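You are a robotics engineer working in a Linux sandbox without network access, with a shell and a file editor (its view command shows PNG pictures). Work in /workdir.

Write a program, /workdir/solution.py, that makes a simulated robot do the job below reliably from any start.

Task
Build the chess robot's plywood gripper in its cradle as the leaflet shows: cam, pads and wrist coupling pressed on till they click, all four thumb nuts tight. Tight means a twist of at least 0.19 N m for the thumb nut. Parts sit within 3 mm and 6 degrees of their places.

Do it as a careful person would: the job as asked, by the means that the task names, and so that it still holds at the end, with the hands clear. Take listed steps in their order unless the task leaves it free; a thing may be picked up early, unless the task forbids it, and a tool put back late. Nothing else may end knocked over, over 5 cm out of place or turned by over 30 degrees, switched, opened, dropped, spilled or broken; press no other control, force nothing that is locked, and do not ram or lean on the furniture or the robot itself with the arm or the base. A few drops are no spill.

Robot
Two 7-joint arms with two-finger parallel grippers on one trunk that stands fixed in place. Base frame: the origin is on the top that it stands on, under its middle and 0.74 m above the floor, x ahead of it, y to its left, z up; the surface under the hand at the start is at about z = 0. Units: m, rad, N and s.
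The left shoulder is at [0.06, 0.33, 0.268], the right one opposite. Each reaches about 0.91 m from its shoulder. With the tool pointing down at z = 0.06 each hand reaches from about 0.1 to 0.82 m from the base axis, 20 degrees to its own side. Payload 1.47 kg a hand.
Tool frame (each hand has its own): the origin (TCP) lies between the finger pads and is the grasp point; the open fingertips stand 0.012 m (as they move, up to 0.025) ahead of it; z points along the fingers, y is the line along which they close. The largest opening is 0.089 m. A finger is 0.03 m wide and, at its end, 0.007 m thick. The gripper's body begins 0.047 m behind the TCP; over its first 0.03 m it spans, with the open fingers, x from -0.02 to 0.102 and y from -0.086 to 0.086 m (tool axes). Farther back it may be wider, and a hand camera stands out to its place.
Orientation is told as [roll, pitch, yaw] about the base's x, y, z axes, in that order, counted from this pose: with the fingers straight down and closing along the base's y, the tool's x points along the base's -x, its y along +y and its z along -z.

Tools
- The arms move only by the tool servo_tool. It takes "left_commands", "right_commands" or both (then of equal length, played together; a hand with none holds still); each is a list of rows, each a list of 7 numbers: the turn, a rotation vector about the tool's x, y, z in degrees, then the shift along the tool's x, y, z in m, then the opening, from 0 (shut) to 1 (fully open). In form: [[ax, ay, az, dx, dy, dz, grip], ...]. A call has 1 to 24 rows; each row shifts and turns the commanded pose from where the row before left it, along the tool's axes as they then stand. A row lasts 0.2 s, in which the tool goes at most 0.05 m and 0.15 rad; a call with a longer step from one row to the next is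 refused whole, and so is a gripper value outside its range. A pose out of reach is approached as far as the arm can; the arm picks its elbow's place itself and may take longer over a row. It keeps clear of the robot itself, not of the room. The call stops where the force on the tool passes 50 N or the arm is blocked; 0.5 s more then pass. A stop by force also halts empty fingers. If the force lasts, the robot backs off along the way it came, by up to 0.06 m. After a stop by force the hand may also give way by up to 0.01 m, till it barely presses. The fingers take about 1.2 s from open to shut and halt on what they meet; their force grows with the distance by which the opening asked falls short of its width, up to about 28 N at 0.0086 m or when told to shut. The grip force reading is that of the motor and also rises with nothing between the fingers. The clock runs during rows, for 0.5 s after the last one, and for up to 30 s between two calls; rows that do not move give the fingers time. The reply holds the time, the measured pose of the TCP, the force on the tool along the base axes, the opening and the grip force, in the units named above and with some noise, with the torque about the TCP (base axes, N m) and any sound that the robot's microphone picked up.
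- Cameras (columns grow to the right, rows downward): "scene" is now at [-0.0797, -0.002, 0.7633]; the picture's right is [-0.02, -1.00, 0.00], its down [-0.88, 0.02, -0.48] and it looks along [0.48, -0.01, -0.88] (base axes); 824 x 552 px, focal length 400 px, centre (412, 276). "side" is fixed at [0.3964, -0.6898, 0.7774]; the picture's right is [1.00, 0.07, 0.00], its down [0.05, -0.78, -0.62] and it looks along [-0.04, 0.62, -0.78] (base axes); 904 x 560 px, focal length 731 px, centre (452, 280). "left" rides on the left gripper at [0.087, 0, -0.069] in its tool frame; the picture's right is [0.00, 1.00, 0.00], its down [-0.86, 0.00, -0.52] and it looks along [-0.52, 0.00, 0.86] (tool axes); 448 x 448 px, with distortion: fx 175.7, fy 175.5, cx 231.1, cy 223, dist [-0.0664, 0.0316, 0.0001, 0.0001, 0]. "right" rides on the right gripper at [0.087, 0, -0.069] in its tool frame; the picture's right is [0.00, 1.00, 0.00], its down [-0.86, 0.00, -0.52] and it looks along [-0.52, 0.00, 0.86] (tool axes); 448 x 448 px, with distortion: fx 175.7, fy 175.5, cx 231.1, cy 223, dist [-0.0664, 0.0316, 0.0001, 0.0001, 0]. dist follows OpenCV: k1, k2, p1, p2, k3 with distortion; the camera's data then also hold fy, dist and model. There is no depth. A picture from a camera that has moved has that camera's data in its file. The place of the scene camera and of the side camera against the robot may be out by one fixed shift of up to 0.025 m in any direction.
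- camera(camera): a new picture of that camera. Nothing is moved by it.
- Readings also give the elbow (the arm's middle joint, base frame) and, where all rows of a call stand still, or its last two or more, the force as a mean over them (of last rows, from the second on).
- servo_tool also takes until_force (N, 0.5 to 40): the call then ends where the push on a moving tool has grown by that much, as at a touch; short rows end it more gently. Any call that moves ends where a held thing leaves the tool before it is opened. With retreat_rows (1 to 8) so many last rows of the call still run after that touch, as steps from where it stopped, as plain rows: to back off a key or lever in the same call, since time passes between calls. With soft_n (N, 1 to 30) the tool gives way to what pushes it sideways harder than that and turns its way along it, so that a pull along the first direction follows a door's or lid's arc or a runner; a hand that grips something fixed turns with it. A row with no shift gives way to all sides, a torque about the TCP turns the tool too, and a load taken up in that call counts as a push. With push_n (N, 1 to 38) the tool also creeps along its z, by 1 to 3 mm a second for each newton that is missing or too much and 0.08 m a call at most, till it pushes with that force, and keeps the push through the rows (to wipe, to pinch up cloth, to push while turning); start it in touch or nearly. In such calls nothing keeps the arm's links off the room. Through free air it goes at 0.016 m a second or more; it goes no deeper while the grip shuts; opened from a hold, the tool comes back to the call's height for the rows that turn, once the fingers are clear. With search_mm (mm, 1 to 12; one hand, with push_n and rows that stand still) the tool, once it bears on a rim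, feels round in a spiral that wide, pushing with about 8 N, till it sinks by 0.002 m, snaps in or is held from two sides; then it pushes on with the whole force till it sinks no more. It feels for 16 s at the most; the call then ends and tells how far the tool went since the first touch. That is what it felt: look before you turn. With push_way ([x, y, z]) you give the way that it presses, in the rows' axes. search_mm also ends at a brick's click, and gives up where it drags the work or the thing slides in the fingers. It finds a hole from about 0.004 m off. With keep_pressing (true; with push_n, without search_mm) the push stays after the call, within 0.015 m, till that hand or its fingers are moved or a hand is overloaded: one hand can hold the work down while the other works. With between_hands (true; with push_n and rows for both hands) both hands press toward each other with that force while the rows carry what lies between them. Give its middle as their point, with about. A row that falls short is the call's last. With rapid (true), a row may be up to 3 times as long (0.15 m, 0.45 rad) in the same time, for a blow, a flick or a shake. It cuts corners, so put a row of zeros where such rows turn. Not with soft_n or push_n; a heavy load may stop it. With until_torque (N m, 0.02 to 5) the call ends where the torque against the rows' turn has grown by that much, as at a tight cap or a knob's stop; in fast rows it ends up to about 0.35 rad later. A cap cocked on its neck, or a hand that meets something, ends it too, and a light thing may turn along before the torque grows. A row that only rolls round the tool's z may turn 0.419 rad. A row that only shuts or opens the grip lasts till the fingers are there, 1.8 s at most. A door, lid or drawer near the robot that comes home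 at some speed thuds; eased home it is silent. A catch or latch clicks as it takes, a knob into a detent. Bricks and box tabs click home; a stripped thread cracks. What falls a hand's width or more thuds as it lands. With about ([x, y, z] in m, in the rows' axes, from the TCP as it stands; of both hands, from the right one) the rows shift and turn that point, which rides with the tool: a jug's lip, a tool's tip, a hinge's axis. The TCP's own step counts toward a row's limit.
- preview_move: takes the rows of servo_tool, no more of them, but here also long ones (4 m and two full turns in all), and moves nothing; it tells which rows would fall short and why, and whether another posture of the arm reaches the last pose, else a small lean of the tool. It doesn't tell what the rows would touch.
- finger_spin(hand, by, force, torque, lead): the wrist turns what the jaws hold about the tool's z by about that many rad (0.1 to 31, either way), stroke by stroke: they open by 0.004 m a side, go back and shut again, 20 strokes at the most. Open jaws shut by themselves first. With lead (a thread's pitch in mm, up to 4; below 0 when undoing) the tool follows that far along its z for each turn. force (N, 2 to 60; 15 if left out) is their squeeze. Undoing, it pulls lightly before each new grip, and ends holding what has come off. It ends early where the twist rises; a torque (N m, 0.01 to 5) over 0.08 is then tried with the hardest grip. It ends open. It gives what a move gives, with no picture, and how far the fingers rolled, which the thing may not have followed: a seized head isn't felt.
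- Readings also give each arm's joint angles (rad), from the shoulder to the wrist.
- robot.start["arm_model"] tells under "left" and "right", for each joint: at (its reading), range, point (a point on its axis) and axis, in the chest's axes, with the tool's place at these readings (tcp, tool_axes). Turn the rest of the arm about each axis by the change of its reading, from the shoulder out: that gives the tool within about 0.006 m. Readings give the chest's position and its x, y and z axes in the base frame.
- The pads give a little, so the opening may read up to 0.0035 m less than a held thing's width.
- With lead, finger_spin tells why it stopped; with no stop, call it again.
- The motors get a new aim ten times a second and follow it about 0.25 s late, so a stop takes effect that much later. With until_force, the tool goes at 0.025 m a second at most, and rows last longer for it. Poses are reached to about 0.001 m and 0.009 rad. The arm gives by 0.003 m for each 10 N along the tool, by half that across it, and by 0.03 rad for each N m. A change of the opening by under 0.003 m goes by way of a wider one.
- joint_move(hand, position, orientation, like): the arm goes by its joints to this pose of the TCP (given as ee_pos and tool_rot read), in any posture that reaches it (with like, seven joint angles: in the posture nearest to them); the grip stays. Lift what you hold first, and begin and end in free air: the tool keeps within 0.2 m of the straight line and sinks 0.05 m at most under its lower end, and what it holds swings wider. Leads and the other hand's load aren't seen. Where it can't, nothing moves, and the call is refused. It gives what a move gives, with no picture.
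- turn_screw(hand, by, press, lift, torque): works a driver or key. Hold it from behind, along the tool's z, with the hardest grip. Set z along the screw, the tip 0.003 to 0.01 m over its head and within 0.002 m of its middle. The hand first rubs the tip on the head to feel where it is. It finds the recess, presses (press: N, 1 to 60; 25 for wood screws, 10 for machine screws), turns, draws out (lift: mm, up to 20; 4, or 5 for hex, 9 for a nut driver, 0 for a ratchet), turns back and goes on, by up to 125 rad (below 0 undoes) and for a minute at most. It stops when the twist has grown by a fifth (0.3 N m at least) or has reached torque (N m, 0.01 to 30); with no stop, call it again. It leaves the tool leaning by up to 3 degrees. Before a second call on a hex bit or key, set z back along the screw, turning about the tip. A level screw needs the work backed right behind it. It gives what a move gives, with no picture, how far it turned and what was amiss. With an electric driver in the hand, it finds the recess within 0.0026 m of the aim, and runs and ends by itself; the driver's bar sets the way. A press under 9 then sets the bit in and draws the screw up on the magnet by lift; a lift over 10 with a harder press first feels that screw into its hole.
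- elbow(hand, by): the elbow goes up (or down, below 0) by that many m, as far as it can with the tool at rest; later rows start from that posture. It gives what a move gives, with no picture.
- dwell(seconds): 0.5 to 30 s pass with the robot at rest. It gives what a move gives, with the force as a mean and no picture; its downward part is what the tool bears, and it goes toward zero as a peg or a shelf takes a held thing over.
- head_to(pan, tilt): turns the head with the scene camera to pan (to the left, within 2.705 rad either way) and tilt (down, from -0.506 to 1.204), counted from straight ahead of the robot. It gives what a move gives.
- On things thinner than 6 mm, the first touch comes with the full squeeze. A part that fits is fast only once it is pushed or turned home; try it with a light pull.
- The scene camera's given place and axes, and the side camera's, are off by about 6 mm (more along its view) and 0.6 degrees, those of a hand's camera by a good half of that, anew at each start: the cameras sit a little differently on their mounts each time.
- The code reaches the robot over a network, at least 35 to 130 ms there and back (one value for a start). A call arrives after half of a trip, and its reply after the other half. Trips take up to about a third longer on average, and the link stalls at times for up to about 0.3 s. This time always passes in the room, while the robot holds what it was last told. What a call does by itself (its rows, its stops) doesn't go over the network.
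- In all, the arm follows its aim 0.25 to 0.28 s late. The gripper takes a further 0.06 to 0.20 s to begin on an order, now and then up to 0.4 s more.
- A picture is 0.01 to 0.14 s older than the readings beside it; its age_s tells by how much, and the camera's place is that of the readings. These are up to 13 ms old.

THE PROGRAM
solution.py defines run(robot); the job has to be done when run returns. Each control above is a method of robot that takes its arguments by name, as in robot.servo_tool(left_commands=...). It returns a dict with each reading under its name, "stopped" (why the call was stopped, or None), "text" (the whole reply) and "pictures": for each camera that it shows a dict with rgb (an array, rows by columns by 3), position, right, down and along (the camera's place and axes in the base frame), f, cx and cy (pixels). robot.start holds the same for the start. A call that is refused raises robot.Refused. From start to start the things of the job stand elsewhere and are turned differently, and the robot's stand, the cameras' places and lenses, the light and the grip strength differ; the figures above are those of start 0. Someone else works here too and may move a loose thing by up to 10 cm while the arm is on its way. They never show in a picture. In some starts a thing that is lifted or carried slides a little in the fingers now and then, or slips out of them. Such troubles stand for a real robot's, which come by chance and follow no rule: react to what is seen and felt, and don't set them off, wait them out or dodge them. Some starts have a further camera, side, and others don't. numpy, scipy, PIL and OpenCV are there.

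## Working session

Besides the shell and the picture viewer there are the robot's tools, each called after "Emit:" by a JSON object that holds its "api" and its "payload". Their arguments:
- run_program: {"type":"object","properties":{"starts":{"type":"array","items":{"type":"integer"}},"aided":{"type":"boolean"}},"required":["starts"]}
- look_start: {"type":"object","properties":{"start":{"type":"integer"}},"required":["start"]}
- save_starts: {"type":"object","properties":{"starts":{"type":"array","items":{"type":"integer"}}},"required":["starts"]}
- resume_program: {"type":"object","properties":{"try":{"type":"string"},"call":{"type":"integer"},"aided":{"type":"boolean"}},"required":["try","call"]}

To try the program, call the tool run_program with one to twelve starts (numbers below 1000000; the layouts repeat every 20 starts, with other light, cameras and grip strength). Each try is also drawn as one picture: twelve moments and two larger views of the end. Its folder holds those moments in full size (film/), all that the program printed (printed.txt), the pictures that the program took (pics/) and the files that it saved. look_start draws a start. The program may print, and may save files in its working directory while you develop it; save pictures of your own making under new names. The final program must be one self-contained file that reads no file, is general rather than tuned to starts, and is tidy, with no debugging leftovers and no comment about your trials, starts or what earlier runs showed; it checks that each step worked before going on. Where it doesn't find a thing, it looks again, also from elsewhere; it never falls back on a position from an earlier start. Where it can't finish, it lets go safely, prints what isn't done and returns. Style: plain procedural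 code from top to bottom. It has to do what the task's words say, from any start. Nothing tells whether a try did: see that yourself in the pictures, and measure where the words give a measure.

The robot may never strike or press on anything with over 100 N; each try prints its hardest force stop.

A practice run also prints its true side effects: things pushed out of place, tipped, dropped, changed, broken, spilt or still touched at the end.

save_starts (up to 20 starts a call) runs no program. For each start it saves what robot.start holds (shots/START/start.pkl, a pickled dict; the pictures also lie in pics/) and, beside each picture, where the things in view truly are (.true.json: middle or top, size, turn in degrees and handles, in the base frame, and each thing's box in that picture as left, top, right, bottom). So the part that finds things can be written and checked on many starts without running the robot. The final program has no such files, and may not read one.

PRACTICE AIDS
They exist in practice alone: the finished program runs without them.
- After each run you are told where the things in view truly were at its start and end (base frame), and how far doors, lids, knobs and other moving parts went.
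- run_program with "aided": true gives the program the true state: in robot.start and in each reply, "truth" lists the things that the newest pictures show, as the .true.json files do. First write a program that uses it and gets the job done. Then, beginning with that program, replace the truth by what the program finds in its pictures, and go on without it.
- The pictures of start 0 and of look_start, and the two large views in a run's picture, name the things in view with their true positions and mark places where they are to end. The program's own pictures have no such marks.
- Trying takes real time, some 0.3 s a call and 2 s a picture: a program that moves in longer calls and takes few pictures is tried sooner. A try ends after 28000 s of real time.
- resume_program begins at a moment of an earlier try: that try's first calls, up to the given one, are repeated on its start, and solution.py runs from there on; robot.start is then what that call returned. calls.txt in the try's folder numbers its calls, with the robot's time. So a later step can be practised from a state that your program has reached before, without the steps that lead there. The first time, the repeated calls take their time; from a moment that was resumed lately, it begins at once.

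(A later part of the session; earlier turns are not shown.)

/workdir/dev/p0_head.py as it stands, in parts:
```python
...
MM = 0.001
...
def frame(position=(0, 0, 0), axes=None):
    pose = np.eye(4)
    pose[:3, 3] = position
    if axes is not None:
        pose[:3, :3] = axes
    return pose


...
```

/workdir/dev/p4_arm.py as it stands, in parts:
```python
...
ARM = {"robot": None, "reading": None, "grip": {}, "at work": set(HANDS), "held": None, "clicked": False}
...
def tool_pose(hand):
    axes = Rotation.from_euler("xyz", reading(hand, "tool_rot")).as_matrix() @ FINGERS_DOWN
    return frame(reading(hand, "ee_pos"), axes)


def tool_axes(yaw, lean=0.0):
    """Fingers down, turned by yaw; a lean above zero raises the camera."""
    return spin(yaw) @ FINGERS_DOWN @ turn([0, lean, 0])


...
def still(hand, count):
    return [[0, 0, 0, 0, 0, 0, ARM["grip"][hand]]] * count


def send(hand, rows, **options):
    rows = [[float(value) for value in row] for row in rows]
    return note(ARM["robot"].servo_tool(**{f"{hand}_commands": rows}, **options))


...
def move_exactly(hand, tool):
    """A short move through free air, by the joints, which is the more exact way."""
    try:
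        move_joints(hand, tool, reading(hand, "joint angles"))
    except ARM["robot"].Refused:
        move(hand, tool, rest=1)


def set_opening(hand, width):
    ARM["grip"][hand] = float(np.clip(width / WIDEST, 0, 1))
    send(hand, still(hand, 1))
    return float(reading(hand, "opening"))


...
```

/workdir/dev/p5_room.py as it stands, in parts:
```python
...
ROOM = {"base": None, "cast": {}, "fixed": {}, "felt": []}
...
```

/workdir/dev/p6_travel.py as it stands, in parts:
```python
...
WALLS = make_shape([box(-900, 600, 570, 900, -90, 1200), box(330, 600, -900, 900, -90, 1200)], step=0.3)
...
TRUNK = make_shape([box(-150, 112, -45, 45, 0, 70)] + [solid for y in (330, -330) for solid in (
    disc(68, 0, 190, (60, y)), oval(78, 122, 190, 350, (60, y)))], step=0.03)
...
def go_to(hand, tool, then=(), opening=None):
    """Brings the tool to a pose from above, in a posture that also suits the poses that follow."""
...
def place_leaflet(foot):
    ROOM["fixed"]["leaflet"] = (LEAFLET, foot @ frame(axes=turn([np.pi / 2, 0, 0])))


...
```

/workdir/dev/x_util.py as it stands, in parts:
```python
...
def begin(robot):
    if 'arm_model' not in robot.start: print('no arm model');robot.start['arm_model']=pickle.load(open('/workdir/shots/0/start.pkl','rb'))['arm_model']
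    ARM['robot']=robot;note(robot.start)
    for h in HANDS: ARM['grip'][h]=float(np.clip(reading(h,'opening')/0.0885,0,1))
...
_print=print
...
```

```bash
cd /workdir/dev; cat p9_build.py
```

```text
# ---------------------------------------------------------------- the assembly

STEPS = [  # the leaflet's order: kind, what it sits on, seat (mm), height over the seat at which it meets its pin (mm)
    ("plate", None, (0, 0, 0), 0),
    ("servo", "plate", (30, 0, 9), 6),
    ("cam", "servo", (*SHAFT, 35.5), 8),
    *(("bush", "plate", (*at, 9), 47) for at in PIVOTS),
    ("left finger", "plate", (*PIVOTS[0], 35), 21),
    ("right finger", "plate", (*PIVOTS[1], 35), 21),
    *(("collar", "plate", (*at, 47.5), 8.5) for at in PIVOTS),
    ("pad", "left finger", (*np.add(PIVOTS[0], FINGER_TIP), 47), 11),
    ("pad", "right finger", (*np.add(PIVOTS[1], FINGER_TIP), 47), 11),
    *(("spacer", "plate", (*at, 9), 69.5) for at in STUDS),
    ("cover", "plate", (0, 0, 58), 20),
    *(("nut", "plate", (*at, 70), 8.5) for at in STUDS),
    ("coupling", "cover", (0, 0, 65), 16),
]
SEATED = np.array([0.6 * MM, 0.6 * MM, 0.1 * MM, 1e-5, 1e-5, 0.01])  # how freely a fit may shift and turn a built part
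SWINGS = [frame(axes=spin(angle)) for angle in np.radians(range(-8, 9, 2))]
THREAD = 6 * MM  # a nut's way from the thread's start to the cover
PITCH = 1 * MM
STROKE = 5.5
TIGHT = 0.22


def get_bearings():
    """Finds the cradle, calibrates both hand cameras on it and finds all parts."""
    place_room(find_mat())
    place_leaflet(ROOM["base"] @ frame([0.11, 0, -MAT_TOP]))
    views = []
    for hand in HANDS:
        close, wide = calibration_views(hand), survey_views(hand)
        place_room(calibrate(close + wide[:6:5], ROOM["base"]))
        learn_colours(hand, wide)
        views += close + wide
    sort_colours(views)
    place_leaflet(find_leaflet(views))
    find_parts(views)


def built_parts():
    return sorted((thing for thing in THINGS if "step" in thing), key=lambda thing: thing["step"])


def built(kind):
    return next(thing for thing in built_parts() if thing["kind"] == kind)


def steps_left():
    return sorted(set(range(len(STEPS))) - {thing["step"] for thing in built_parts() if not thing.get("slack")})


def refit_built(thing, views):
    """Finds a built part within its play; a finger may have swung, and its pad with it."""
    offsets = SWINGS if "finger" in thing["kind"] else [frame()]
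    if thing["kind"] == "pad":
        offsets = [frame([0, y * MM, 0]) for y in range(-12, 13, 3)]
    if len(offsets) > 1:
        thing["pose"] = thing["seat"]
    return refit(thing, views, SEATED, offsets)


def seat_as_seen(step, seat, view):
    """The seat as the part that carries it stands now."""
    carrier = built(STEPS[step][1])
    refit_built(carrier, [view])
    return carrier["pose"] @ inverse(carrier["seat"]) @ seat


def look_at_hold():
    """Finds the held part between the fingers, in which it may have slid."""
    check_hold()
    held, view = ARM["held"], take_view(ARM["held"]["hand"])
    thing = held["thing"]
    thing["pose"] = camera_pose(view) @ inverse(held["camera"]) @ held["in tool"]
    firm = refit(thing, [view], [0.6 * MM, 0.6 * MM, 0.1 * MM, 1e-3, 1e-3, 0.02 if "finger" in thing["kind"] else 0.005])
    pose, to_tool = thing["pose"], inverse(view["tool"]) @ thing["pose"]
    slides = [inverse(to_tool) @ frame([x * MM, 0, z * MM], turn([0, pitch, 0])) @ to_tool
              for x, z, pitch in ((0, 0, 0), (4, 0, 0), (-4, 0, 0), (0, 4, 0), (0, 0, 0.15), (0, 0, -0.15))]
    if refit(thing, [view], [2 * MM, 2 * MM, 2 * MM, 0.05, 0.05, 0.05], slides) < firm + 0.15:
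        thing["pose"] = pose
    held.update({"in tool": inverse(view["tool"]) @ thing["pose"], "camera": inverse(view["tool"]) @ camera_pose(view)})
    return view


def push(force, **options):
    """Presses the held part straight down."""
    hand = ARM["held"]["hand"]
    send(hand, still(hand, 3), push_n=force, push_way=(-tool_pose(hand)[2, :3]).tolist(), **options)
    check_hold()


def height_over(seat):
    return held_pose()[2, 3] - seat[2, 3]


def twist_off(finger):
    """Draws a pad that has not clicked off its pin, turning it to and fro so that the finger stays down."""
    hand = ARM["held"]["hand"]
    grip, axis = ARM["grip"][hand], ARM["held"]["in tool"][:3, 3].tolist()
    for _ in range(4):
        let_in = tool_pose(hand)
        set_opening(hand, ARM["held"]["width"] + 6 * MM)
        move_exactly(hand, let_in)
        set_opening(hand, 0)
        for _ in range(2):
            send(hand, [[0, 0, 7 * way, 0, 0, -0.4 * MM, grip] for way in [1, 1, -1, -1, -1, -1, 1, 1] * 2], about=axis)
        view = look_at_hold()
        lying = refit_built(finger, [view])
        hanging = refit(dict(finger, kind=finger["kind"]), [view], FREE, [raised(frame(), height * MM) for height in (8, 12)])
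        LOG("twisted off", lying, hanging, truths("pad"), truths("finger"))
        if lying > 0.45:
            return
        move(hand, raised(let_in, -2 * MM), until_force=4)


def set_on(step, seat):
    """Sets the held part on its pin and pushes it home, or a nut down to its thread."""
    held = ARM["held"]
    hand, kind, rim = held["hand"], held["thing"]["kind"], STEPS[step][3] * MM
    go_to(hand, raised(seat, rim + 7 * MM) @ inverse(held["in tool"]), [seat @ inverse(held["in tool"])])
    built("plate")["moved"] = True
    for width in (3, 3, 5):
        view = look_at_hold()
        goal, to_tool = seat_as_seen(step, seat, view), inverse(held["in tool"])
        if tilt_of(goal @ to_tool @ frame(axes=FINGERS_DOWN)) > 0.1:
            raise Trouble(f"the {kind} has turned in the fingers")
        move_exactly(hand, raised(goal, rim + 3 * MM) @ to_tool)
        LOG("centred", pp(inverse(goal) @ held_pose()))
        ARM["clicked"] = False
        move(hand, raised(goal, -4 * MM) @ to_tool, until_force=4)
        check_hold()
        LOG("touched", pp(inverse(goal) @ held_pose()), extra())
        if height_over(goal) > 2.5 * MM and not ARM["clicked"]:
            push(9, search_mm=width)
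            LOG("searched", pp(inverse(goal) @ held_pose()))
        for force in (10, 15, 20) if kind in CLICKING else ():
            if not ARM["clicked"] and -3 * MM < height_over(goal) < rim - 3 * MM:
                push(force)
                LOG("pressed", pp(inverse(goal) @ held_pose()))
        is_down = abs(height_over(goal)) < 2.5 * MM
        if ARM["clicked"] if kind in CLICKING else is_down:
            return
        if is_down and gap_xy(seat_as_seen(step, seat, look_at_hold()), held_pose()) < 3.5 * MM:
            if kind == "pad":
                twist_off(built(STEPS[step][1]))
            held["in tool"] = turned_over(kind, held["in tool"])
            raise Trouble(f"the {kind} does not click this way up")
        lift(rim + 7 * MM - height_over(goal))
    raise Trouble(f"the {kind} does not go on")


def roll(hand, angle, pitch=0.0, rest=0):
    """Turns the tool about its own axis, following a thread of this pitch."""
    count = int(abs(angle) / 0.4) + 1
    row = [0, 0, np.degrees(angle / count), 0, 0, pitch * angle / count / (2 * np.pi), ARM["grip"][hand]]
    send(hand, [row] * count + still(hand, rest))


def look_back(hand, thing):
    """Lifts the hand off a part that has been fitted; unless the part shows on its seat, the work is to be checked."""
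    thing["pose"] = thing["seat"]
    draw_back(hand)
    built("plate")["moved"] = refit_built(thing, [take_view(hand)]) < 0.35
    LOG("truth", truths(thing["kind"]), truths("finger") + truths("pad") if thing["step"] > 5 else "")


def tighten(nut):
    """Runs a nut down its thread with a light grip, then on with the hardest till the fingers slip on it."""
    width, tight = FITTING["nut"][2] * MM, 0
    over_stud = nut["pose"][:3, 3] * [1, 1, 0] + UP * (nut["seat"][2, 3] - 0.5 * MM + tip_reach(width))
    hand, tool = nut["slack"], frame(over_stud, tool_pose(nut["slack"])[:3, :3])
    if gap(tool_pose(hand), tool) > 0.07:
        tool = frame(over_stud, tool_axes(0))
        go_to(hand, over(tool), [tool])
    set_opening(hand, width + 9 * MM)
    reach_down(hand, tool)
    way = -np.sign(forward(hand, reading(hand, "joint angles"))[2][6, 2])
    for stroke in range(16):
        roll(hand, -STROKE / 2 - way * reading(hand, "joint angles")[6])
        LOG("rolled back", ((tool_pose(hand)[:3, 3] - over_stud) / MM).round(1), reading(hand, "joint angles")[6])
        move_exactly(hand, frame(over_stud, tool_axes(heading(tool_pose(hand)[:3, 1]) - np.pi / 2)))
        running = nut["pose"][2, 3] - STROKE / (2 * np.pi) * PITCH > nut["seat"][2, 3] - THREAD
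        set_opening(hand, width - 3.5 * MM if running else 0)
        LOG("gripped", reading(hand, "opening"), reading(hand, "contact_force"), reading(hand, "moment"))
        roll(hand, STROKE, PITCH, rest=4)
        nut["pose"] = raised(nut["pose"], -STROKE / (2 * np.pi) * PITCH if running else 0)
        tight = tight + 1 if not running and reading(hand, "moment")[2] > TIGHT else 0
        LOG("stroke", stroke, reading(hand, "contact_force"), reading(hand, "moment"), ((tool_pose(hand)[:3, 3] - over_stud) / MM).round(1), extra())
        set_opening(hand, width + 9 * MM)
        if tight == 2:
            nut.update(slack=None, seat=raised(nut["seat"], -THREAD))
            return look_back(hand, nut)
    raise Trouble("a nut does not get tight")


def fit_part(thing, step):
    """Carries an upright part to its seat and fits it; False where the hand cannot do that from where it lies."""
    kind = thing["kind"]
    seat = ROOM["base"] @ frame(np.multiply(STEPS[step][2], MM))
    plan = plan_fitting(thing, seat)
    if plan is None:
        return False
    hand, grip, spare, turned = plan
    LOG("fit", kind, hand, "part", pp(thing["pose"]), "tool", pp(thing["pose"] @ grip), "seat tool", pp(turned @ grip), spare)
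    pick(hand, thing, grip, FITTING[kind][2] * MM, spare)
    lift()
    set_on(step, turned)
    let_go(9 * MM if kind == "nut" else 7 * MM)
    ROOM["felt"].clear()
    thing.update(step=step, seat=seat if kind in ROUND else turned, sure=1.0, moved=False, slack=kind == "nut" and hand)
    look_back(hand, thing)
    if kind in ("pad", "coupling") and not any(STEPS[later][0] == kind for later in steps_left()):
        built("plate")["jostled"] = True
    return True


def check_work():
    """Looks the assembly over.  A part that is not seen on its seat is sought, and if found is to be fitted again."""
    plate = built("plate")
    views = views_round(middle_of(plate), 0.21)
    for thing in built_parts():
        score, blockers = refit_built(thing, views), blockers_near(middle_of(thing), thing)
        in_view = sum(len(visible_edges(SHAPES[thing["kind"]], thing["pose"], view, blockers)) for view in views)
        LOG("checked", thing["kind"], round(score, 2), in_view)
        if score < 0.3 and in_view > 100 and thing is not plate:
            thing.update(pose=thing["seat"], sure=0.3)
    find_parts(views, middle_of(plate))
    if any(thing["sure"] < 1 for thing in built_parts()):
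        search_table(0.0)
    for thing in built_parts():
        thing.update(sure=1.0, moved=False)


def straighten_fingers():
    """Closes the jaws on each pad that has swung aside, which draws it back to the middle of its place."""
    pads, (_, tip, width, _) = [thing for thing in built_parts() if thing["kind"] == "pad"], FITTING["pad"]
    hand, plate = hands_in_turn()[0], built("plate")
    for _ in range(3):
        views = views_from(hand, [viewpoint(apply(plate["pose"], [-0.09, 0, 0.05]), 0.17, 0, 0, 170)])
        for thing in (plate, *pads):
            refit_built(thing, views)
        places = [plate["pose"] @ inverse(plate["seat"]) @ pad["seat"] for pad in pads]
        crooked = [place for pad, place in zip(pads, places) if abs((inverse(place) @ pad["pose"])[1, 3]) > 1.2 * MM]
        LOG("pads", [pp(inverse(place) @ pad["pose"])[:2] for pad, place in zip(pads, places)], truths("pad"))
        if not crooked:
            return
        for place in crooked:
            tool = place @ frame([0, 0, tip * MM + tip_reach(width * MM)], tool_axes(0))
            go_to(hand, raised(tool, 0.016), [tool], (width + 19) * MM)
            reach_down(hand, tool)
            move_exactly(hand, tool)
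            set_opening(hand, (width - 3) * MM)
            set_opening(hand, (width + 8) * MM)
            draw_back(hand)
    raise Trouble("the fingers do not stay straight")


def in_the_way():
    """Loose parts so near the cradle that the growing assembly would shut them in."""
    return [thing for thing in THINGS if "step" not in thing and thing["kind"] != "cover" and not thing.get("stays")
            and gap_between(WORK_ZONE, ROOM["base"], SHAPES[thing["kind"]], thing["pose"]) < 0]


def take_up(thing, step=None):
    """Looks closer at a doubtful part, or fits it, or else stands it up on a bare patch; False where nothing serves."""
    if not thing["close"] and (thing["sure"] < 0.5 or not is_upright(thing)):
        thing["moved"] = True
        return True
    return step is not None and is_upright(thing) and fit_part(thing, step) or resettle(thing)


def work_on(step, mishaps):
    """Does the next thing that a step of the leaflet needs."""
    free_hands()
    kind, plate = STEPS[step][0], built("plate")
    moved = [thing for thing in THINGS if thing.get("moved") and "step" not in thing]
    loose = [thing for thing in THINGS if thing["kind"] == kind and "step" not in thing]
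    slack = [thing for thing in THINGS if thing.get("slack")]
    if moved:
        look_round(moved[0])
    elif plate.get("moved"):
        check_work()
    elif plate.get("jostled"):
        straighten_fingers()
        plate.update(jostled=False, moved=not steps_left())
    elif slack:
        tighten(slack[0])
    elif not loose:
        search_table(0.02 * (-1) ** mishaps)
        if missing(kind) > 0:
            raise Trouble(f"no {kind} is to be found")
    elif in_the_way():
        thing = min(in_the_way(), key=lambda thing: SHAPES[thing["kind"]]["radius"])
        thing["stays"] = not take_up(thing, step if thing["kind"] == kind else None)
    else:
        thing = max(loose, key=lambda thing: thing["sure"] + is_upright(thing))
        if not take_up(thing, step):
            ROOM["felt"].clear()
            others = [other for other in THINGS if other is not thing and "step" not in other]
            for other in sorted(others, key=lambda other: gap(other["pose"], thing["pose"]))[:1]:
                if gap(other["pose"], thing["pose"]) < 0.12:
                    take_up(other)
            raise Trouble(f"no grip on the {kind} has room")


def assemble():
    """Works through the leaflet, trying anew after each mishap."""
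    rounds, mishaps = np.zeros((2, len(STEPS)), int)
    while steps_left() or built("plate").get("jostled") or built("plate").get("moved"):
        step = min(steps_left(), default=0)
        rounds[step] += 1
        if rounds[step] > 60 or mishaps[step] > 8:
            raise Trouble(f"the {STEPS[step][0]} could not be fitted" if step else "the pads are not straight")
        try:
            work_on(step, mishaps[step])
        except (Trouble, ARM["robot"].Refused) as trouble:
            mishaps[step] += 1
            print(f"Trying again, as {trouble}.")


def withdraw():
    """Lets go of anything still held and lifts the hands clear."""
    try:
        free_hands()
        for hand in ARM["at work"]:
            rise(hand)
    except (Trouble, ARM["robot"].Refused) as trouble:
        print(f"The hands are not clear, as {trouble}.")


def run(robot):
    ARM["robot"] = robot
    note(robot.start)
    for hand in HANDS:
        ARM["grip"][hand] = min(1.0, float(reading(hand, "opening")) / (WIDEST - MM))
    try:
        get_bearings()
        assemble()
        print("The gripper is built.")
    except (Trouble, robot.Refused) as trouble:
        print(f"Stopped, as {trouble}.  Not done: {', '.join(STEPS[step][0] for step in steps_left())}.")
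    withdraw()
```

```bash
cd /workdir; ls runs | tail -30; cat dev/e11.py; wc -l runs/028*/log.txt; sed -n 1,80p runs/028_start0/log.txt | cut -c1-200
```

```text
024_start24
024_start25
024_start27
024_start28
024_start29
025_start30
025_start31
025_start32
025_start33
025_start34
025_start35
025_start36
025_start37
025_start39
026_start18
026_start35
027_start0
027_start27
027_start28
028_start0
029_start40
029_start41
029_start42
029_start43
029_start44
029_start45
029_start46
029_start47
029_start48
029_start49
def run(robot):
    begin(robot)
    out=[]
    def rd(h,tag,pic=False):
        e=(tool_pose(h)[:3,3]-ARM['aim'][h][:3,3])*1000
        a=np.degrees(turn_of(tool_pose(h)[:3,:3]@ARM['aim'][h][:3,:3].T))
        s=''
        if pic:
            v=take_view(h);s=pp(inverse(tool_pose(h))@v['told'])[:3]
        LOG(h,tag,e.round(2),a.round(2),s);return e
    ROOM["fixed"].update(trunk=(TRUNK, frame()), walls=(WALLS, frame([0.42, -0.02, 0])))
    place_leaflet(frame([0.55, 0, 0]))
    for h,yaw in (('right',0),('right',1.0),('left',0)):
        P=frame([0.40,0.0,0.17],tool_axes(yaw))
        go_to(h,raised(P,0.1));rd(h,'joint')
        move(h,P,rest=1);rd(h,'down',True)
        for i in range(2): move(h,rest=1);rd(h,'still')
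        for i in range(5):
            e=tool_pose(h)[:3,3]-P[:3,3];ARM['aim'][h]=shifted(P,e*[1,1,0]);move(h,P);rd(h,'corr')
        for i in range(4): move(h,raised(ARM['aim'][h],-0.004),until_force=4);rd(h,'4mm guarded')
        for i in range(3): move(h,raised(ARM['aim'][h],-0.004),step=0.002);rd(h,'4mm plain')
        move(h,P);rd(h,'up')
        send(h,[[0,0,0,0,0,0,ARM['grip'][h]]]*2,push_n=4);rd(h,'push4');LOG(extra())
        move(h,rest=1);rd(h,'still')
        move(h,raised(ARM['aim'][h],0.01));rd(h,'up10')
        go_to(h,raised(P,0.1));rd(h,'joint')
        for i in range(4):
            move(h,P,rest=1);rd(h,'down');move(h,raised(P,0.05),rest=1);rd(h,'up')
        for i in range(3):
            angles = Rotation.from_matrix(P[:3, :3] @ FINGERS_DOWN).as_euler("xyz")
            note(robot.joint_move(hand=h,position=P[:3,3].tolist(),orientation=angles.tolist(),like=reading(h,'joint angles').tolist()));ARM['aim'][h]=P;rd(h,'joint P')
            move(h,raised(P,-0.01),until_force=4);rd(h,'10 guarded')
110 runs/028_start0/log.txt
  10.8    2 right joint [ 0.   0.7 -0.5] [-0.11  0.11  0.  ] 
  12.3    2 right down [ 0.3 -0.3 -1.2] [-0.11  0.11  0.  ] [ 85.8  -0.1 -69.1]
  13.4    2 right still [ 0.6 -0.4 -0.9] [-0.11  0.11  0.  ] 
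  14.2    2 right still [ 0.6 -0.4 -1. ] [-0.11  0.11  0.  ] 
  15.0    2 right corr [-0.3  0.9 -0.6] [-0.11  0.11  0.  ] 
  15.7    2 right corr [-0.4 -0.2 -0.6] [-0.11  0.11  0.  ] 
  16.5    2 right corr [-0.4 -0.1 -0.6] [-0.11  0.11  0.  ] 
  17.2    2 right corr [ 0.8 -0.1  0.3] [-0.11  0.11  0.  ] 
  18.0    2 right corr [-0.3  0.1 -0.3] [-0.11  0.11  0.  ] 
  18.8    2 right 4mm guarded [-0.4 -1.1 -0.8] [-0.11  0.11  0.  ] 
  19.5    2 right 4mm guarded [-0.9 -0.6 -1.5] [-0.11  0.11  0.  ] 
  20.3    2 right 4mm guarded [-1.2 -0.  -0.8] [-0.11  0.11  0.  ] 
  21.0    2 right 4mm guarded [-0.6  0.3 -1.1] [-0.11  0.11  0.  ] 
  22.2    2 right 4mm plain [-0.8  0.4 -0.2] [-0.11  0.11  0.  ] 
  23.4    2 right 4mm plain [-0.5  0.2  0.1] [-0.11  0.11  0.  ] 
  24.5    2 right 4mm plain [-0.6 -0.7 -0.4] [-0.11  0.11  0.  ] 
  25.3    2 right up [-1.   0.  -0.8] [0. 0. 0.] 
  26.2    2 right push4 [-0.9  0.3 -4.6] [-0.11  0.11  0.  ] 
  26.2    2 []
  27.0    2 right still [-0.8  0.3 -4.2] [-0.11  0.11  0.  ] 
  27.8    2 right up10 [-1.8  0.1 -3.7] [0. 0. 0.] 
  29.5    2 right joint [0.1 0.1 0.5] [0. 0. 0.] 
  31.1    2 right down [ 0.9 -0.1  1.5] [-0.11  0.11  0.  ] 
  32.2    2 right up [0.3 0.8 0.4] [0.   0.11 0.  ] 
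  33.4    2 right down [ 0.1  0.2 -0.8] [-0.11  0.11  0.  ] 
  34.6    2 right up [ 0.4 -0.9 -0.2] [-0.11  0.11  0.  ] 
  35.7    2 right down [ 0.5 -1.4 -0.4] [-0.11  0.11  0.  ] 
  36.9    2 right up [ 1.3 -0.3  1. ] [0.   0.11 0.  ] 
  38.0    2 right down [ 1.2 -0.6  1.5] [-0.11  0.11  0.  ] 
  39.2    2 right up [ 2.3 -1.1  1.6] [0. 0. 0.] 
  40.1    2 right joint P [ 0.5 -0.2 -0.1] [-0.11  0.11  0.  ] 
  41.1    2 right 10 guarded [-0.6  0.8 -0.2] [-0.11  0.11  0.  ] 
  41.9    2 right joint P [0.  0.4 0. ] [0. 0. 0.] 
  42.8    2 right 10 guarded [-1.5 -0.4 -0.4] [-0.11  0.11  0.  ] 
  43.6    2 right joint P [ 0.2 -0.3  0.2] [0. 0. 0.] 
  44.6    2 right 10 guarded [0.  0.2 0.2] [-0.11  0.11  0.  ] 
  52.3    3 PRINT LIKE MISSED right [-0.1358 -0.017   0.9     1.9308  0.0145  1.2214  2.901 ] [ 0.679 -0.012  0.091  1.934  0.003  1.218  2.908]
  52.3    3 right joint [-0.4 -0.1 -0.3] [0.16 0.03 0.23] 
  53.9    3 right down [-1.4  1.3  0.8] [0.16 0.03 0.23] [ 86.3  -0.5 -69. ]
  55.0    3 right still [-1.3  1.3  1.1] [0.16 0.03 0.23] 
  55.8    3 right still [-1.3  1.3  1.1] [0.16 0.03 0.23] 
  56.5    3 right corr [ 1.  -0.1  1.2] [0.16 0.03 0.23] 
  57.3    3 right corr [-0.3 -0.8  1. ] [0.16 0.03 0.23] 
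  58.0    3 right corr [-0.2  0.2 -0.2] [0.16 0.03 0.23] 
  58.8    3 right corr [-0.2  0.1 -0.1] [0.16 0.03 0.23] 
  59.6    3 right corr [0.9 0.1 0.1] [0.16 0.03 0.23] 
  60.3    3 right 4mm guarded [ 1.1 -0.9 -0.5] [0.16 0.03 0.23] 
  61.1    3 right 4mm guarded [ 1.1 -1.   0.4] [0.16 0.03 0.23] 
  61.9    3 right 4mm guarded [ 1.5 -0.4  0.3] [0.16 0.03 0.23] 
  62.6    3 right 4mm guarded [ 0.7 -0.8  0.4] [0.16 0.03 0.23] 
  63.8    3 right 4mm plain [0.5 0.2 0.8] [0.16 0.03 0.23] 
  64.9    3 right 4mm plain [ 0.7 -0.8  0.6] [0.16 0.03 0.23] 
  66.1    3 right 4mm plain [ 0.4 -1.1  0.7] [0.16 0.03 0.23] 
  66.8    3 right up [ 1.1 -0.   1.2] [0.21 0.   0.23] 
  67.8    3 right push4 [ 1.5 -0.  -2.6] [0.16 0.03 0.23] 
  67.8    3 []
  68.6    3 right still [ 1.5  0.1 -2.2] [0.16 0.03 0.23] 
  69.3    3 right up10 [ 0.8  0.8 -3.2] [0.16 0.03 0.23] 
  71.8    3 PRINT LIKE MISSED right [-0.1358 -0.017   0.9     1.9308  0.0145  1.2214  2.901 ] [ 0.661 -0.014  0.108  1.936  0.003  1.215  2.906]
  71.8    3 right joint [-0.2  0.2  0. ] [ 0.24 -0.15  0.17] 
  73.3    3 right down [-1.1 -0.8  2.1] [ 0.25 -0.03  0.17] 
  74.5    3 right up [-0.8 -1.1  1.7] [ 0.24 -0.15  0.17] 
  75.6    3 right down [-1.1 -0.6 -0.6] [ 0.25 -0.03  0.17] 
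  76.8    3 right up [-2.9  0.7 -0.5] [ 0.24 -0.15  0.17] 
  78.0    3 right down [-2.6  0.5  0. ] [ 0.25 -0.03  0.17] 
  79.1    3 right up [-2.2  0.1  0.9] [ 0.24 -0.15  0.17] 
  80.3    3 right down [-0.2  0.3  1. ] [ 0.25 -0.03  0.17] 
  81.4    3 right up [-0.8 -0.3  1. ] [ 0.24 -0.15  0.17] 
  82.3    3 right joint P [-0.4 -0.2 -0.5] [0.16 0.03 0.23] 
  83.3    3 right 10 guarded [-0.2 -0.1  0.4] [ 0.25 -0.03  0.23] 
  84.1    3 right joint P [-0.1 -0.   0.1] [ 0.24 -0.15  0.17] 
  85.1    3 right 10 guarded [ 0.  -0.   0.4] [0.21 0.   0.17] 
  85.8    3 right joint P [-0.3 -0.2  0.1] [ 0.24 -0.15  0.17] 
  86.8    3 right 10 guarded [-0.3 -0.1 -0.5] [0.21 0.   0.17] 
 100.1    3 left joint [-0.2  0.1 -0.4] [-0.11  0.11 -0.17] 
 101.7    3 left down [0.7 0.4 1. ] [-0.17  0.11  0.  ] [ 85.9   0.5 -69. ]
 102.8    3 left still [0.6 0.5 0.8] [-0.17  0.11  0.  ] 
 103.6    3 left still [0.7 0.5 0.8] [-0.17  0.11  0.  ] 
 104.3    3 left corr [-0.5 -1.1  0.5] [-0.17  0.11  0.  ] 
 105.1    3 left corr [0.8 0.2 0.5] [-0.17  0.11  0.  ] 
```

```bash
cd /workdir/dev; cat ins.py srch.py pads.py lg.sh t51.py sub.py; cat devlib.py | head -80
```

```text
import sys,re
for d in sys.argv[1:]:
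    print('==',d);line=''
    for l in open(f'/workdir/runs/{d}/log.txt'):
        w=l.split()
        if len(w)<3: continue
        if w[2]=='fit':
            if line: print(line)
            line=f"{w[0]} {w[3][:5]}{w[4][:1] if w[4]=='finger' else ''}:"
        if w[2] in('touched','searched','pressed','homed'):
            v=re.search(r'\[([^\]]*)\]',l).group(1).split();line+=f" {w[2][0]}({v[0]},{v[1]},{v[2]})"
        if w[2]=='!' and 'heard' in l: line+=' '+re.search(r'heard: ([^\']*)',l).group(1).upper()[:12]
        if w[2]=='PRINT' and 'Trying' in l: line+=' !'+' '.join(w[6:])[:30] if line.count('!')<2 else ''
    print(line)
import sys,re,collections
out=collections.defaultdict(list);n=collections.Counter()
for d in sys.argv[1:]:
    for l in open(f'/workdir/runs/{d}/log.txt'):
        w=l.split()
        if len(w)<3: continue
        if w[2]=='fit': k=w[3] if w[4]!='finger' else 'finger'
        if w[2] in('touched','searched'):
            v=[float(x) for x in re.search(r'\[([^\]]*)\]',l).group(1).split()]
            if w[2]=='touched': t0=float(w[0]);h=v[2];n[k]+=1
            else: out[k].append(f"{h:.0f}>{v[2]:.1f}/{float(w[0])-t0:.0f}s")
for k in n: print(k,n[k],len(out[k]),*out[k])
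import sys,re,ast
for d in sys.argv[1:]:
    out=[];step=None
    for l in open(f'/workdir/runs/{d}/log.txt'):
        m=re.search(r'==== step (\d+)',l)
        if m: step=int(m.group(1))
        if ' truth ' in l and 'plywood finger' in l:
            y=re.findall(r"'plywood finger', \[([-\d.]+), ([-\d.]+), ([-\d.]+)\], ([-\d.]+)",l)
            y=sorted(y,key=lambda a:-float(a[1]))
            out.append(f"{step}:"+'/'.join('%d'%(float(a[3])+90) for a in y))
        if ' pads ' in l: out.append('S')
    print(d,' '.join(out))
#!/bin/bash
# lg.sh dir from_time to_time
awk -v a=${2:-0} -v b=${3:-99999} '$1>=a && $1<=b' /workdir/runs/$1/log.txt | grep -v " found \| push " | sed -e 's/\["stopped in row . (.* hand): the force on the tool changed by as much.*$/[touch]/' -e "s/'the .* tool went since the first touch: /went /" -e "s/'stopped in row . (.* hand): it sank and bears again, or is held from two sides'/sank/" -e 's/  */ /g' -e 's/\[ /[/g' -e 's/-0\. /0 /g' -e 's/ 0\. / 0 /g' | cut -c1-${4:-170}
# why no plan: t51.py DIR TAG KIND
from devlib import *
import devlib,collections
devlib.LOG=lambda *a:None
load_state(sys.argv[1],sys.argv[2]);k=sys.argv[3]
th=[t for t in THINGS if t['kind']==k and 'step' not in t][-1]
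print(pp(th['pose']),th['pose'][:3,2],'leaflet',pp(ROOM['fixed']['leaflet'][1]))
t0=time.time();G=odd_grips(th);print(len(G),time.time()-t0);C=collections.Counter();names=list(ROOM['fixed'])+['felt']*len(ROOM['felt'])+[t['kind'] for t in THINGS if t is not th]
shown=0
for c,tool,w,it,up,drop in G[::max(1,len(G)//400)]:
    sp,m=SPARES[2];g=[gap_between(hand_at(w+sp),raised(tool,2*MM),*o) for o in obstacles(th)]
    if min(g)<m: C['hit '+names[int(np.argmin(g))]]+=1;continue
    if gap_between(hand_at(w+sp),tool,SHAPES[k],th['pose'])<1.5*MM: C['self']+=1;continue
    r={h:(posture(h,[station_over(over(tool)),over(tool),tool]) is not None,is_clear(hand_at(w+sp),over(tool),2*MM),is_clear(hand_at(w+sp),station_over(over(tool)),2*MM)) for h in HANDS}
    C[str(r)]+=1
    if shown<6: shown+=1;print(round(c,1),pp(tool),w,r)
for a,b in C.most_common(): print(b,a)
def sub(f,*pairs):
    s=open(f).read()
    for a,b in pairs:
        assert a in s,(f,a)
        s=s.replace(a,b)
    open(f,'w').write(s)
def cut(f,a,b,new):
    s=open(f).read();i=s.index(a);j=s.index(b,i) if b else len(s)
    open(f,'w').write(s[:i]+new+s[j:])
import pickle,glob,os,sys
for f in sorted(glob.glob('/workdir/dev/p[0-9]*.py')): exec(compile(open(f).read(),f,'exec'))
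np.set_printoptions(precision=4,suppress=True,linewidth=200)
R0=np.diag([-1.,1,-1])
def loadview(f):
    r=pickle.load(open(f,'rb'));(h,p),=r['pictures'].items();s=r['state']
    v=make_view(h,p,frame(s[h+'_ee_pos'],Rotation.from_euler('xyz',s[h+'_tool_rot']).as_matrix()@R0),s[h+'_opening']);v['raw']=p['rgb'];v['truth']=r.get('truth');v['name']=os.path.basename(f)[:-4];return v
def overlay(view,items,centre=None,half=60,scale=4,gamma=0.7,blockers=()):
    c=project(view,np.array(centre if centre is not None else items[0][1][:3,3]))
    n=int(2*half*scale);A=np.array([[-scale,0,n/2+scale*c[0]],[0,-scale,n/2+scale*c[1]]],float)
    a=cv2.warpAffine(view.get('raw',view['rgb']),A,(n,n),flags=cv2.INTER_CUBIC)[:,:,::-1]
    a=np.ascontiguousarray((255*(np.clip(a,0,255)/255)**gamma).astype(np.uint8))
    for shape,pose in items:
        i=visible_edges(shape,pose,view,blockers)
        for u in project(view,apply(pose,shape['point'][i]))@A[:,:2].T+A[:,2]:
            if np.abs(u).max()<1e4: cv2.circle(a,(int(round(u[0])),int(round(u[1]))),1 if scale>2.5 else 0,(255,0,255),-1)
    return a
def sheet(ims,cols,path='/tmp/m.png'):
    ims=list(ims)
    while len(ims)%cols: ims.append(ims[0]*0)
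    cv2.imwrite(path,np.vstack([np.hstack(ims[i:i+cols]) for i in range(0,len(ims),cols)]))
def fit_params(build,par,groups,spread,reaches=(4,3,3,2,2,1.5,1.5,1.5,1.5),calibrate=False,psd=2.0):
    """groups: list of [pose, views]; fits named params + poses."""
    names=list(par);x=np.array([par[n] for n in names],float)+1e-3*np.sin(np.arange(len(names))+1);x0=x.copy();n=len(x);G=len(groups)
    sp=np.r_[[psd]*n,np.tile(spread,G),[5e-3 if calibrate else 1e-9]*3,[0.01 if calibrate else 1e-9]*3];ch=np.zeros(len(sp))
    for reach in reaches:
        sh=build(dict(zip(names,x)));D=[]
        for k in range(n):
            y=x.copy();y[k]+=1e-5;D.append((build(dict(zip(names,y)))['point']-sh['point'])/1e-5)
        D=np.array(D);J=[];O=[];W=[]
        for g,(pose,views) in enumerate(groups):
            for v in views:
                i=visible_edges(sh,pose,v)
                if not len(i): continue
                r,o,w=edge_equations(sh,pose,v,i,reach);j=np.zeros((len(i),len(sp)))
                j[:,:n]=np.sum((D[:,i]@pose[:3,:3].T)*r[:,:3],2).T;j[:,n+6*g:n+6*g+6]=r[:,:6];j[:,-6:]=r[:,6:]
                J.append(j);O.append(o);W.append(w)
        s=robust_step(np.vstack(J),np.concatenate(O),np.concatenate(W),reach,sp,ch);ch+=s;x+=s[:n]
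        for g in range(G):
            d=s[n+6*g:n+6*g+6];p=groups[g][0];groups[g][0]=frame(p[:3,3]+d[:3],turn(d[3:])@p[:3,:3])
        MOUNT[groups[0][1][0]['hand']]+=s[-6:]
    par=dict(zip(names,x));sh=build(par)
    print({k:round(float(v),2) for k,v in par.items()})
    for pose,views in groups: print('  pose',pose[:3,3]*1000,np.degrees(turn_of(pose[:3,:3])),'agree',round(agreement(sh,pose,views),3))
    return sh,par
import json
def truth_of(s):
    th={}
    for c in ['scene','side','left','right']:
        f=f'/workdir/shots/{s%20}/pics/000_{c}.true.json'
        if os.path.exists(f):
            for t in json.load(open(f))['things']: th[(t['name'],tuple(t['centre']))]=t
    return list(th.values())
def survey_dir(s): return [d for d in sorted(glob.glob(f'/workdir/runs/02[345]_start{s}')) if os.path.exists(d+'/survey.pk')][-1]
STARTS=[20,21,22,23,24,25,6,27,28,29,30,31,32,33,34,35,37,18,39]
def load_survey(s):
    d=survey_dir(s);o=pickle.load(open(d+'/survey.pk','rb'));V=[];cal=d+'/cal2.pk';C={}
    if os.path.exists(cal): C=pickle.load(open(cal,'rb'))
    for h in HANDS:
        c,v=[[loadview(d+'/v%03d.pkl'%n) for n in ns] for ns in o[h][2:]]
        if h not in C:
            b=calibrate(c+[v[0],v[5]],o['rough']);C[h]=(b,MOUNT[h].copy());pickle.dump(C,open(cal,'wb'));print(s,h,b[:2,3],round(agreement(BASE,b,c),2))
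        MOUNT[h][:]=C[h][1];place_room(C[h][0]);learn_colours(h,v);V+=c+v
    T={}
    for v in V:
        for t in v['truth'] or []: T[(t['name'],tuple(np.round(t['centre'],2)))]=t
    return V,list(T.values())
def pp(T): return np.r_[T[:3,3]*1000,np.degrees(turn_of(T[:3,:3]))].round(1)
def LOG(*a): print(*a)
def DEBUG(*a): pass
def load_state(d,tag):
    o=pickle.load(open(f'/workdir/runs/{d}/state_{tag}.pk','rb'));THINGS[:]=o['THINGS'];ROOM.update(o['ROOM']);ARM.update(o['ARM'])
    for h in HANDS: MOUNT[h][:]=o['MOUNT'][h]
    class Rb: start=o['start']
    ARM['robot']=Rb;ARM['reading']=Rb.start;return o
def LV(d,n):
    v=loadview(f'/workdir/runs/{d}/v{n:03d}.pkl');v['n']=n;return v
PAL=np.array([(60,60,60),(0,128,255),(0,0,255),(0,255,255),(255,0,0),(100,170,200),(255,0,255),(255,255,255),(0,90,0)],np.uint8)
def colour_crop(v,p,half=45,scale=3.4):
    w=dict(v);w['raw']=PAL[v['colours']][...,::-1].copy();return overlay(w,[],centre=p,half=half,scale=scale,gamma=1)
```

```bash
cd /workdir/dev; python3 pads.py 029_start4{0,1,2,3,4,5,6,7,8,9}; for s in 0 1 2 3 4 5 6 7 8 9; do echo "== 4$s"; grep -h "PRINT\|left the tool" ../runs/029_start4$s/log.txt | grep -v "LIKE" | sed -e 's/  */ /g' | awk '{k=$0; sub(/^ *[0-9.]+ [0-9]+ /,"",k); if(k!=p) print substr($0,1,130); p=k}' | head -14; done
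```

```text
029_start40 5:-84/-1 6:-4/-4/-1/-1 7:-3/-1 8:-3/-1 9:-4/-1 10:-4/-1 S S 11:0/0 12:0/0 13:0/1 14:0/0 15:0/0 16:0/0 16:7/4 17:7/4 17:7/-8 18:7/-8 18:8/4
029_start41 5:-89/-1 6:-4/-4/0/0 7:-4/0 8:-4/0 9:-4/0 10:-4/2 S S S S S S S S S S S S S S S S S S S S S S S S S S S
029_start42 5:0/0 6:-5/-5/-1/-1 7:-5/-1 8:-5/-1 9:-5/-1 10:-5/-1 S S 11:0/0 12:0/0 13:1/0 14:0/0 15:0/0 16:1/-1 16:6/1 17:6/1 17:8/3 18:9/4 18:9/4
029_start43 5:12/0 6:-2/-2/0/0 7:-2/0
029_start44 
029_start45 5:-1/92 6:-3/-3/0/0 7:-3/0 8:-3/0 9:-3/0 10:-3/0 S S S 11:0/0 12:0/0 13:0/0 14:0/0 15:0/0 16:0/0 16:8/3 17:8/4 17:7/3 18:7/3 18:8/5 19:7/5 19:7/1 20:8/2 S S S S S S S S S S
029_start46 5:210/-14
029_start47 5:0/0 6:-5/-5/0/0 7:-5/0 8:-5/0 9:-5/0 10:-5/1 S S 11:0/1 12:0/1 13:0/1 14:0/1 15:0/1 16:0/1 16:1/0 17:1/0 17:2/0 18:2/1 18:6/4 19:7/5 19:6/4 20:7/5 S S S S S S S S
029_start48 5:-1/85 6:-4/-4/0/0 7:-4/0 8:-4/0 9:-3/0 10:-3/0 S S 11:0/0 12:0/0 13:1/0 14:0/0 15:1/0 16:0/0 16:8/3 17:8/3 17:8/5 18:8/5 18:8/5 19:8/5
029_start49 5:0/-1 6:-5/-5/0/0 7:-5/0 8:-5/0 9:-4/0 10:-4/0 S S 11:0/1 12:0/0 13:1/1 14:1/0 15:0/0 16:1/0 16:7/0 17:7/0 17:8/0 18:8/0 18:8/5 19:8/5 19:8/-2 20:9/-1 S S S
== 40
 221.2 52 PRINT Trying again, as the servo is not where it was seen.
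 599.1 82 PRINT Trying again, as the fingers met something on their way down.
1133.6 110 PRINT Trying again, as a nut does not get tight.
3303.6 123 ! ['heard: thud', 'stopped (right hand): the held thing left the tool']
3303.6 123 PRINT Trying again, as the right arm was stopped on its way.
== 41
 686.7 102 PRINT Trying again, as the fingers met something on their way down.
1020.5 121 PRINT Trying again, as the fingers do not stay straight.
1449.7 138 PRINT Stopped, as the spacer could not be fitted. Not done: spacer, spacer, spacer, spacer, cover, nut, nut, nut, nut, 
== 42
 626.2 83 PRINT Trying again, as the right finger does not go on.
1573.7 174 PRINT Trying again, as a nut does not get tight.
3049.6 228 PRINT Trying again, as the fingers met something on their way down.
3075.6 276 PRINT Trying again, as no grip on the nut has room.
3115.6 297 PRINT Trying again, as the fingers met something on their way down.
3140.2 340 PRINT Trying again, as no grip on the nut has room.
3255.5 371 PRINT REFUSED right [-0.2291 0.4304 0. 1.912 0.8203 1.8525 -2.5649] it found no way there; nothing moved
== 43
 468.5 67 ! ['stopped in row 3 (right hand): the held thing left the tool']
 468.5 67 PRINT Trying again, as the left finger has slipped out.
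 601.5 81 PRINT Trying again, as no grip on the collar has room.
 601.5 122 PRINT Stopped, as the collar could not be fitted. Not done: collar, pad, pad, spacer, spacer, spacer, spacer, cover, nu
== 44
 354.4 63 PRINT Trying again, as no grip on the left finger has room.
 354.4 131 PRINT Stopped, as the left finger could not be fitted. Not done: left finger, right finger, collar, collar, pad, pad, s
== 45
 359.6 58 PRINT Trying again, as the fingers missed the cam.
 478.8 70 PRINT Trying again, as the fingers met something on their way down.
1548.1 148 PRINT Trying again, as a nut does not get tight.
1552.2 149 PRINT Trying again, as the fingers met something on their way down.
1725.5 149 PRINT Trying again, as a nut does not get tight.
2658.9 171 PRINT Trying again, as the fingers met something on their way down.
2718.3 183 PRINT REFUSED left [ 1.553 0.0096 -0.3 2.4885 -0.8112 1.7344 2.6693] it found no way there; nothing moved
3053.3 196 PRINT Trying again, as a nut does not get tight.
3204.0 203 PRINT Trying again, as the fingers met something on their way down.
3310.2 209 PRINT Stopped, as the pads are not straight. Not done: .
== 46
 346.0 70 PRINT Trying again, as the fingers met something on their way down.
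== 47
 411.6 72 PRINT Trying again, as the fingers met something on their way down.
 467.7 96 PRINT Trying again, as the bush is not where it was seen.
 520.2 102 PRINT Trying again, as the fingers met something on their way down.
 826.7 125 PRINT Trying again, as the pad does not click this way up.
1651.4 189 PRINT Trying again, as a nut does not get tight.
1655.6 189 PRINT Trying again, as the fingers met something on their way down.
1922.7 192 PRINT Trying again, as a nut does not get tight.
1975.0 193 PRINT Trying again, as the fingers met something on their way down.
2257.6 202 PRINT Trying again, as a nut does not get tight.
2610.2 206 PRINT Trying again, as the fingers met something on their way down.
2824.7 234 PRINT The gripper is built.
== 48
 750.3 105 PRINT Trying again, as the fingers met something on their way down.
1360.8 191 PRINT Trying again, as a nut does not get tight.
2602.6 205 PRINT Trying again, as the fingers met something on their way down.
2898.0 216 PRINT Trying again, as a nut does not get tight.
3256.6 217 PRINT Trying again, as the fingers met something on their way down.
3435.6 217 PRINT Trying again, as a nut does not get tight.
== 49
1269.2 169 PRINT Trying again, as a nut does not get tight.
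2956.2 189 PRINT Trying again, as the coupling has slipped out.
2957.2 189 ! ['stopped in row 2 (left hand): the held thing left the tool']
3043.3 196 ! ['heard: thud', 'stopped (right hand): the held thing left the tool']
3043.3 196 PRINT Trying again, as the right arm was stopped on its way.
3277.0 217 PRINT Trying again, as the fingers met something on their way down.
```

```bash
cd /workdir/dev; grep -n "stroke\|gripped\|rolled back" ../runs/029_start47/log.txt | sed -e 's/  */ /g' | cut -c1-120 | awk 'NR<=75' | grep -v "rolled back"
```

```text
341:1482.3 188 gripped 0.0252 [ 0.5 -0.8 -1.1] [0.03 0.01 0.01]
342:1486.5 188 stroke 0 [-1.6 0.2 0.4] [-0.03 -0.02 -0.05] [ 0.7 0.5 -1.3] []
344:1492.9 188 gripped 0.0256 [ 0.9 -0.4 -0.3] [-0.05 0. -0.02]
345:1497.1 188 stroke 1 [-2.5 -1.8 1. ] [-0.03 0. -0.02] [ 0.4 0.1 -1.1] []
347:1504.5 188 gripped 0.0258 [ 0.2 -0.4 0.2] [-0.03 0.03 -0.01]
348:1508.7 188 stroke 2 [-3. 0.2 -0.2] [ 0.03 -0.01 0.02] [ 0.5 0.1 -1.1] []
350:1515.4 188 gripped 0.0254 [-0.1 -0.4 -0.7] [ 0.01 0.01 -0.02]
351:1519.6 188 stroke 3 [ 0.2 -0.4 0.1] [ 0. -0.02 -0.04] [ 0.1 0.1 -1.1] []
353:1525.8 188 gripped 0.0259 [0.3 1.2 0.5] [-0.04 0.02 0.02]
354:1530.0 188 stroke 4 [-3.9 -3.1 3.4] [-0.06 0.1 -0.03] [-0.1 -0.7 -1. ] []
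356:1537.4 188 gripped 0.0258 [ 0.3 -0.6 1.2] [ 0. 0. -0.02]
357:1541.6 188 stroke 5 [-2.5 1. 0.2] [0. 0. 0.01] [ 0.1 -0.4 -0.9] []
359:1548.5 188 gripped 0.025 [-0.3 -1.2 0.6] [-0.02 -0.01 0. ]
360:1552.8 188 stroke 6 [-2.1 -1.8 1.1] [-0.01 0.04 0.17] [ 0.9 -0.8 -1. ] []
362:1559.4 188 gripped 0.026 [ 0.8 -2.4 0.8] [-0.03 -0.02 0.01]
363:1563.6 189 stroke 7 [ 2.5 -0.8 0.2] [ 0.03 -0.05 0.11] [ 1.2 0.1 -0.9] []
365:1570.0 189 gripped 0.0256 [ 0.8 -2.1 0.4] [-0.04 0.03 0.05]
366:1574.2 189 stroke 8 [ 2. -1.5 2.2] [-0.02 0.03 0.1 ] [ 1.4 0.3 -0.4] []
368:1580.8 189 gripped 0.0257 [ 0.4 -1.3 0.5] [-0.06 -0.01 0.01]
369:1585.0 189 stroke 9 [ 0.2 -0.2 0.3] [-0.04 0. 0.07] [ 1.5 0.1 -0.8] []
371:1591.4 189 gripped 0.0256 [-0.1 -2.5 0.4] [ 0.03 -0.02 0.04]
372:1595.6 189 stroke 10 [ 1.2 -0.9 2.3] [ 0.01 -0.03 0.07] [ 1.3 0.3 -1.1] []
374:1602.1 189 gripped 0.0256 [ 0.6 -1.1 0.2] [-0.05 -0.04 0.01]
375:1606.3 189 stroke 11 [1.1 1.3 1.6] [ 0.07 -0.02 0.1 ] [ 1.5 -0. -1. ] []
377:1613.0 189 gripped 0.0256 [ 0.1 -1.5 0.5] [-0.05 -0.02 0. ]
378:1617.2 189 stroke 12 [ 2.4 -0.7 2.3] [-0.02 -0.01 0.16] [ 1.2 0.2 -1.4] []
380:1623.8 189 gripped 0.0249 [ 0.9 -1.2 0.3] [-0.02 -0.04 0.07]
381:1628.0 189 stroke 13 [ 2.8 -0.2 1.7] [ 0. -0.03 0.18] [ 1.3 0.3 -1.1] []
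383:1634.6 189 gripped 0.0253 [ 2. -1.3 0.1] [-0.02 0.01 0.02]
384:1638.8 189 stroke 14 [ 3.2 -0.1 0.4] [0.02 0. 0.23] [ 0.8 -0.2 -0.2] []
386:1645.7 189 gripped 0.0257 [1.9 0.2 1. ] [-0.01 -0.04 0.03]
387:1649.9 189 stroke 15 [ 1.6 -1.3 -0.4] [-0.06 -0.07 0.17] [ 1. -0. -0.8] []
394:1665.7 189 gripped 0.0256 [ 3.2 -0.3 -0.5] [-0.02 -0.07 0.05]
395:1669.9 189 stroke 0 [ 3. -0.8 0.3] [-0.05 -0.03 0.2 ] [ 0.8 -0.5 -0.6] []
397:1676.5 189 gripped 0.0255 [ 0.3 -0.1 0. ] [-0.02 -0.01 0.01]
398:1680.7 189 stroke 1 [1.1 0. 0.8] [0.04 0.02 0.15] [ 0.9 -0.1 -0.9] []
400:1688.0 189 gripped 0.0258 [ 2.6 -1.9 -0.3] [-0.04 0. 0.02]
401:1692.2 189 stroke 2 [1.1 2. 0.1] [ 0.08 -0.01 0.19] [ 0.9 -0.2 -0.8] []
403:1699.5 189 gripped 0.0258 [ 1.2 -1.3 -0.8] [-0.01 0.03 -0.03]
404:1703.7 189 stroke 3 [ 2.7 1.4 -0.3] [-0.01 -0.02 0.26] [ 1.1 0.2 -0.3] []
406:1710.3 189 gripped 0.0261 [ 1.5 -2. -0.3] [-0.05 -0.03 0.01]
407:1714.5 189 stroke 4 [ 1.7 0. -0.1] [-0.02 -0.05 0.25] [ 1.4 0.2 -1. ] []
423:1751.2 191 gripped 0.0261 [-0.3 0. 0.6] [-0.02 -0.04 -0.04]
424:1755.4 191 stroke 0 [0.7 2.2 0.1] [0.05 0.03 0.01] [ 0.8 0.6 -1.1] []
426:1761.7 191 gripped 0.0256 [ 1.2 -0.1 0.8] [ 0. -0.03 -0.01]
427:1765.9 191 stroke 1 [-1. 0. 2.] [ 0.01 0. -0.01] [-0. 0.1 -0.4] []
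429:1772.9 191 gripped 0.026 [-0.2 -0.2 0.2] [0.03 0.01 0. ]
430:1777.1 191 stroke 2 [-2.3 -1.6 4.3] [-0.06 -0.01 0.01] [-0. -0.2 -0.3] []
432:1784.1 191 gripped 0.0254 [ 0.7 -0.8 0.3] [0. 0.01 0.01]
433:1788.3 191 stroke 3 [ 1.1 -0.5 2.5] [ 0.01 0.01 -0.02] [ 0.2 0.5 -1. ] []
```

```bash
cd /workdir/dev; cat mk.sh guard.sh; cat > e12.py <<'EOF'
def run(robot):
    begin(robot)
    ROOM["fixed"].update(trunk=(TRUNK, frame()), walls=(WALLS, frame([0.42, -0.02, 0])))
    place_leaflet(frame([0.55, 0, 0]))
    h='right';P=frame([0.40,0.0,0.2],tool_axes(0.5))
    go_to(h,P)
    def trial(tag,rows,n=4,**o):
        out=[]
        for i in range(n):
            move_exactly(h,P);a=tool_pose(h);t=ARM['reading']['clock']
            send(h,rows,**o)
            out.append(((tool_pose(h)[:3,3]-a[:3,3])/MM).round(1).tolist())
        _print(tag,round(ARM['reading']['clock']-t,1),out)
    g=ARM['grip'][h]
    for s in (0.2,0.4,0.6,0.9,1.5):
        trial('12x%.1f guarded'%s,[[0,0,0,0,0,s*MM,g]]*12,until_force=3)
    trial('12x0.4 plain',[[0,0,0,0,0,0.4*MM,g]]*12)
    trial('1x12 guarded',[[0,0,0,0,0,12*MM,g]],until_force=3)
    trial('1x48 guarded',[[0,0,0,0,0,48*MM,g]],until_force=3)
    trial('1x48 plain',[[0,0,0,0,0,48*MM,g]])
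    trial('push3 x6',still(h,6),push_n=3)
    trial('push3 x12',still(h,12),n=2,push_n=3)
    trial('push8 x6',still(h,6),n=2,push_n=8)
    try: trial('push3 x6 until',still(h,6),n=2,push_n=3,until_force=3)
    except robot.Refused as e: _print(e)
    trial('soft 1x12',[[0,0,0,0,0,12*MM,g]],until_force=3,soft_n=2)
    set_opening(h,0)
    # touch the mat with shut fingertips
    Q=frame([0.27,-0.06,0.014+0.0246+0.004],tool_axes(0.0))
    g=0.0
EOF
./mk.sh p[0-9]*.py x_util.py e12.py; rm -f STOP
```

```text
#!/bin/bash
cd /workdir/dev; cat "$@" > /workdir/solution.py
#!/bin/bash
# guard.sh minutes : lets dev runs stop at their next round after that long
rm -f /workdir/dev/STOP; pkill -f "sleep 99.[0-9]*m" 2>/dev/null
id=$RANDOM; echo $id > /workdir/dev/guard.id
setsid nohup bash -c "sleep $(( $1 * 60 )); [ \"\$(cat /workdir/dev/guard.id)\" = $id ] && touch /workdir/dev/STOP" >/dev/null 2>&1 &
```

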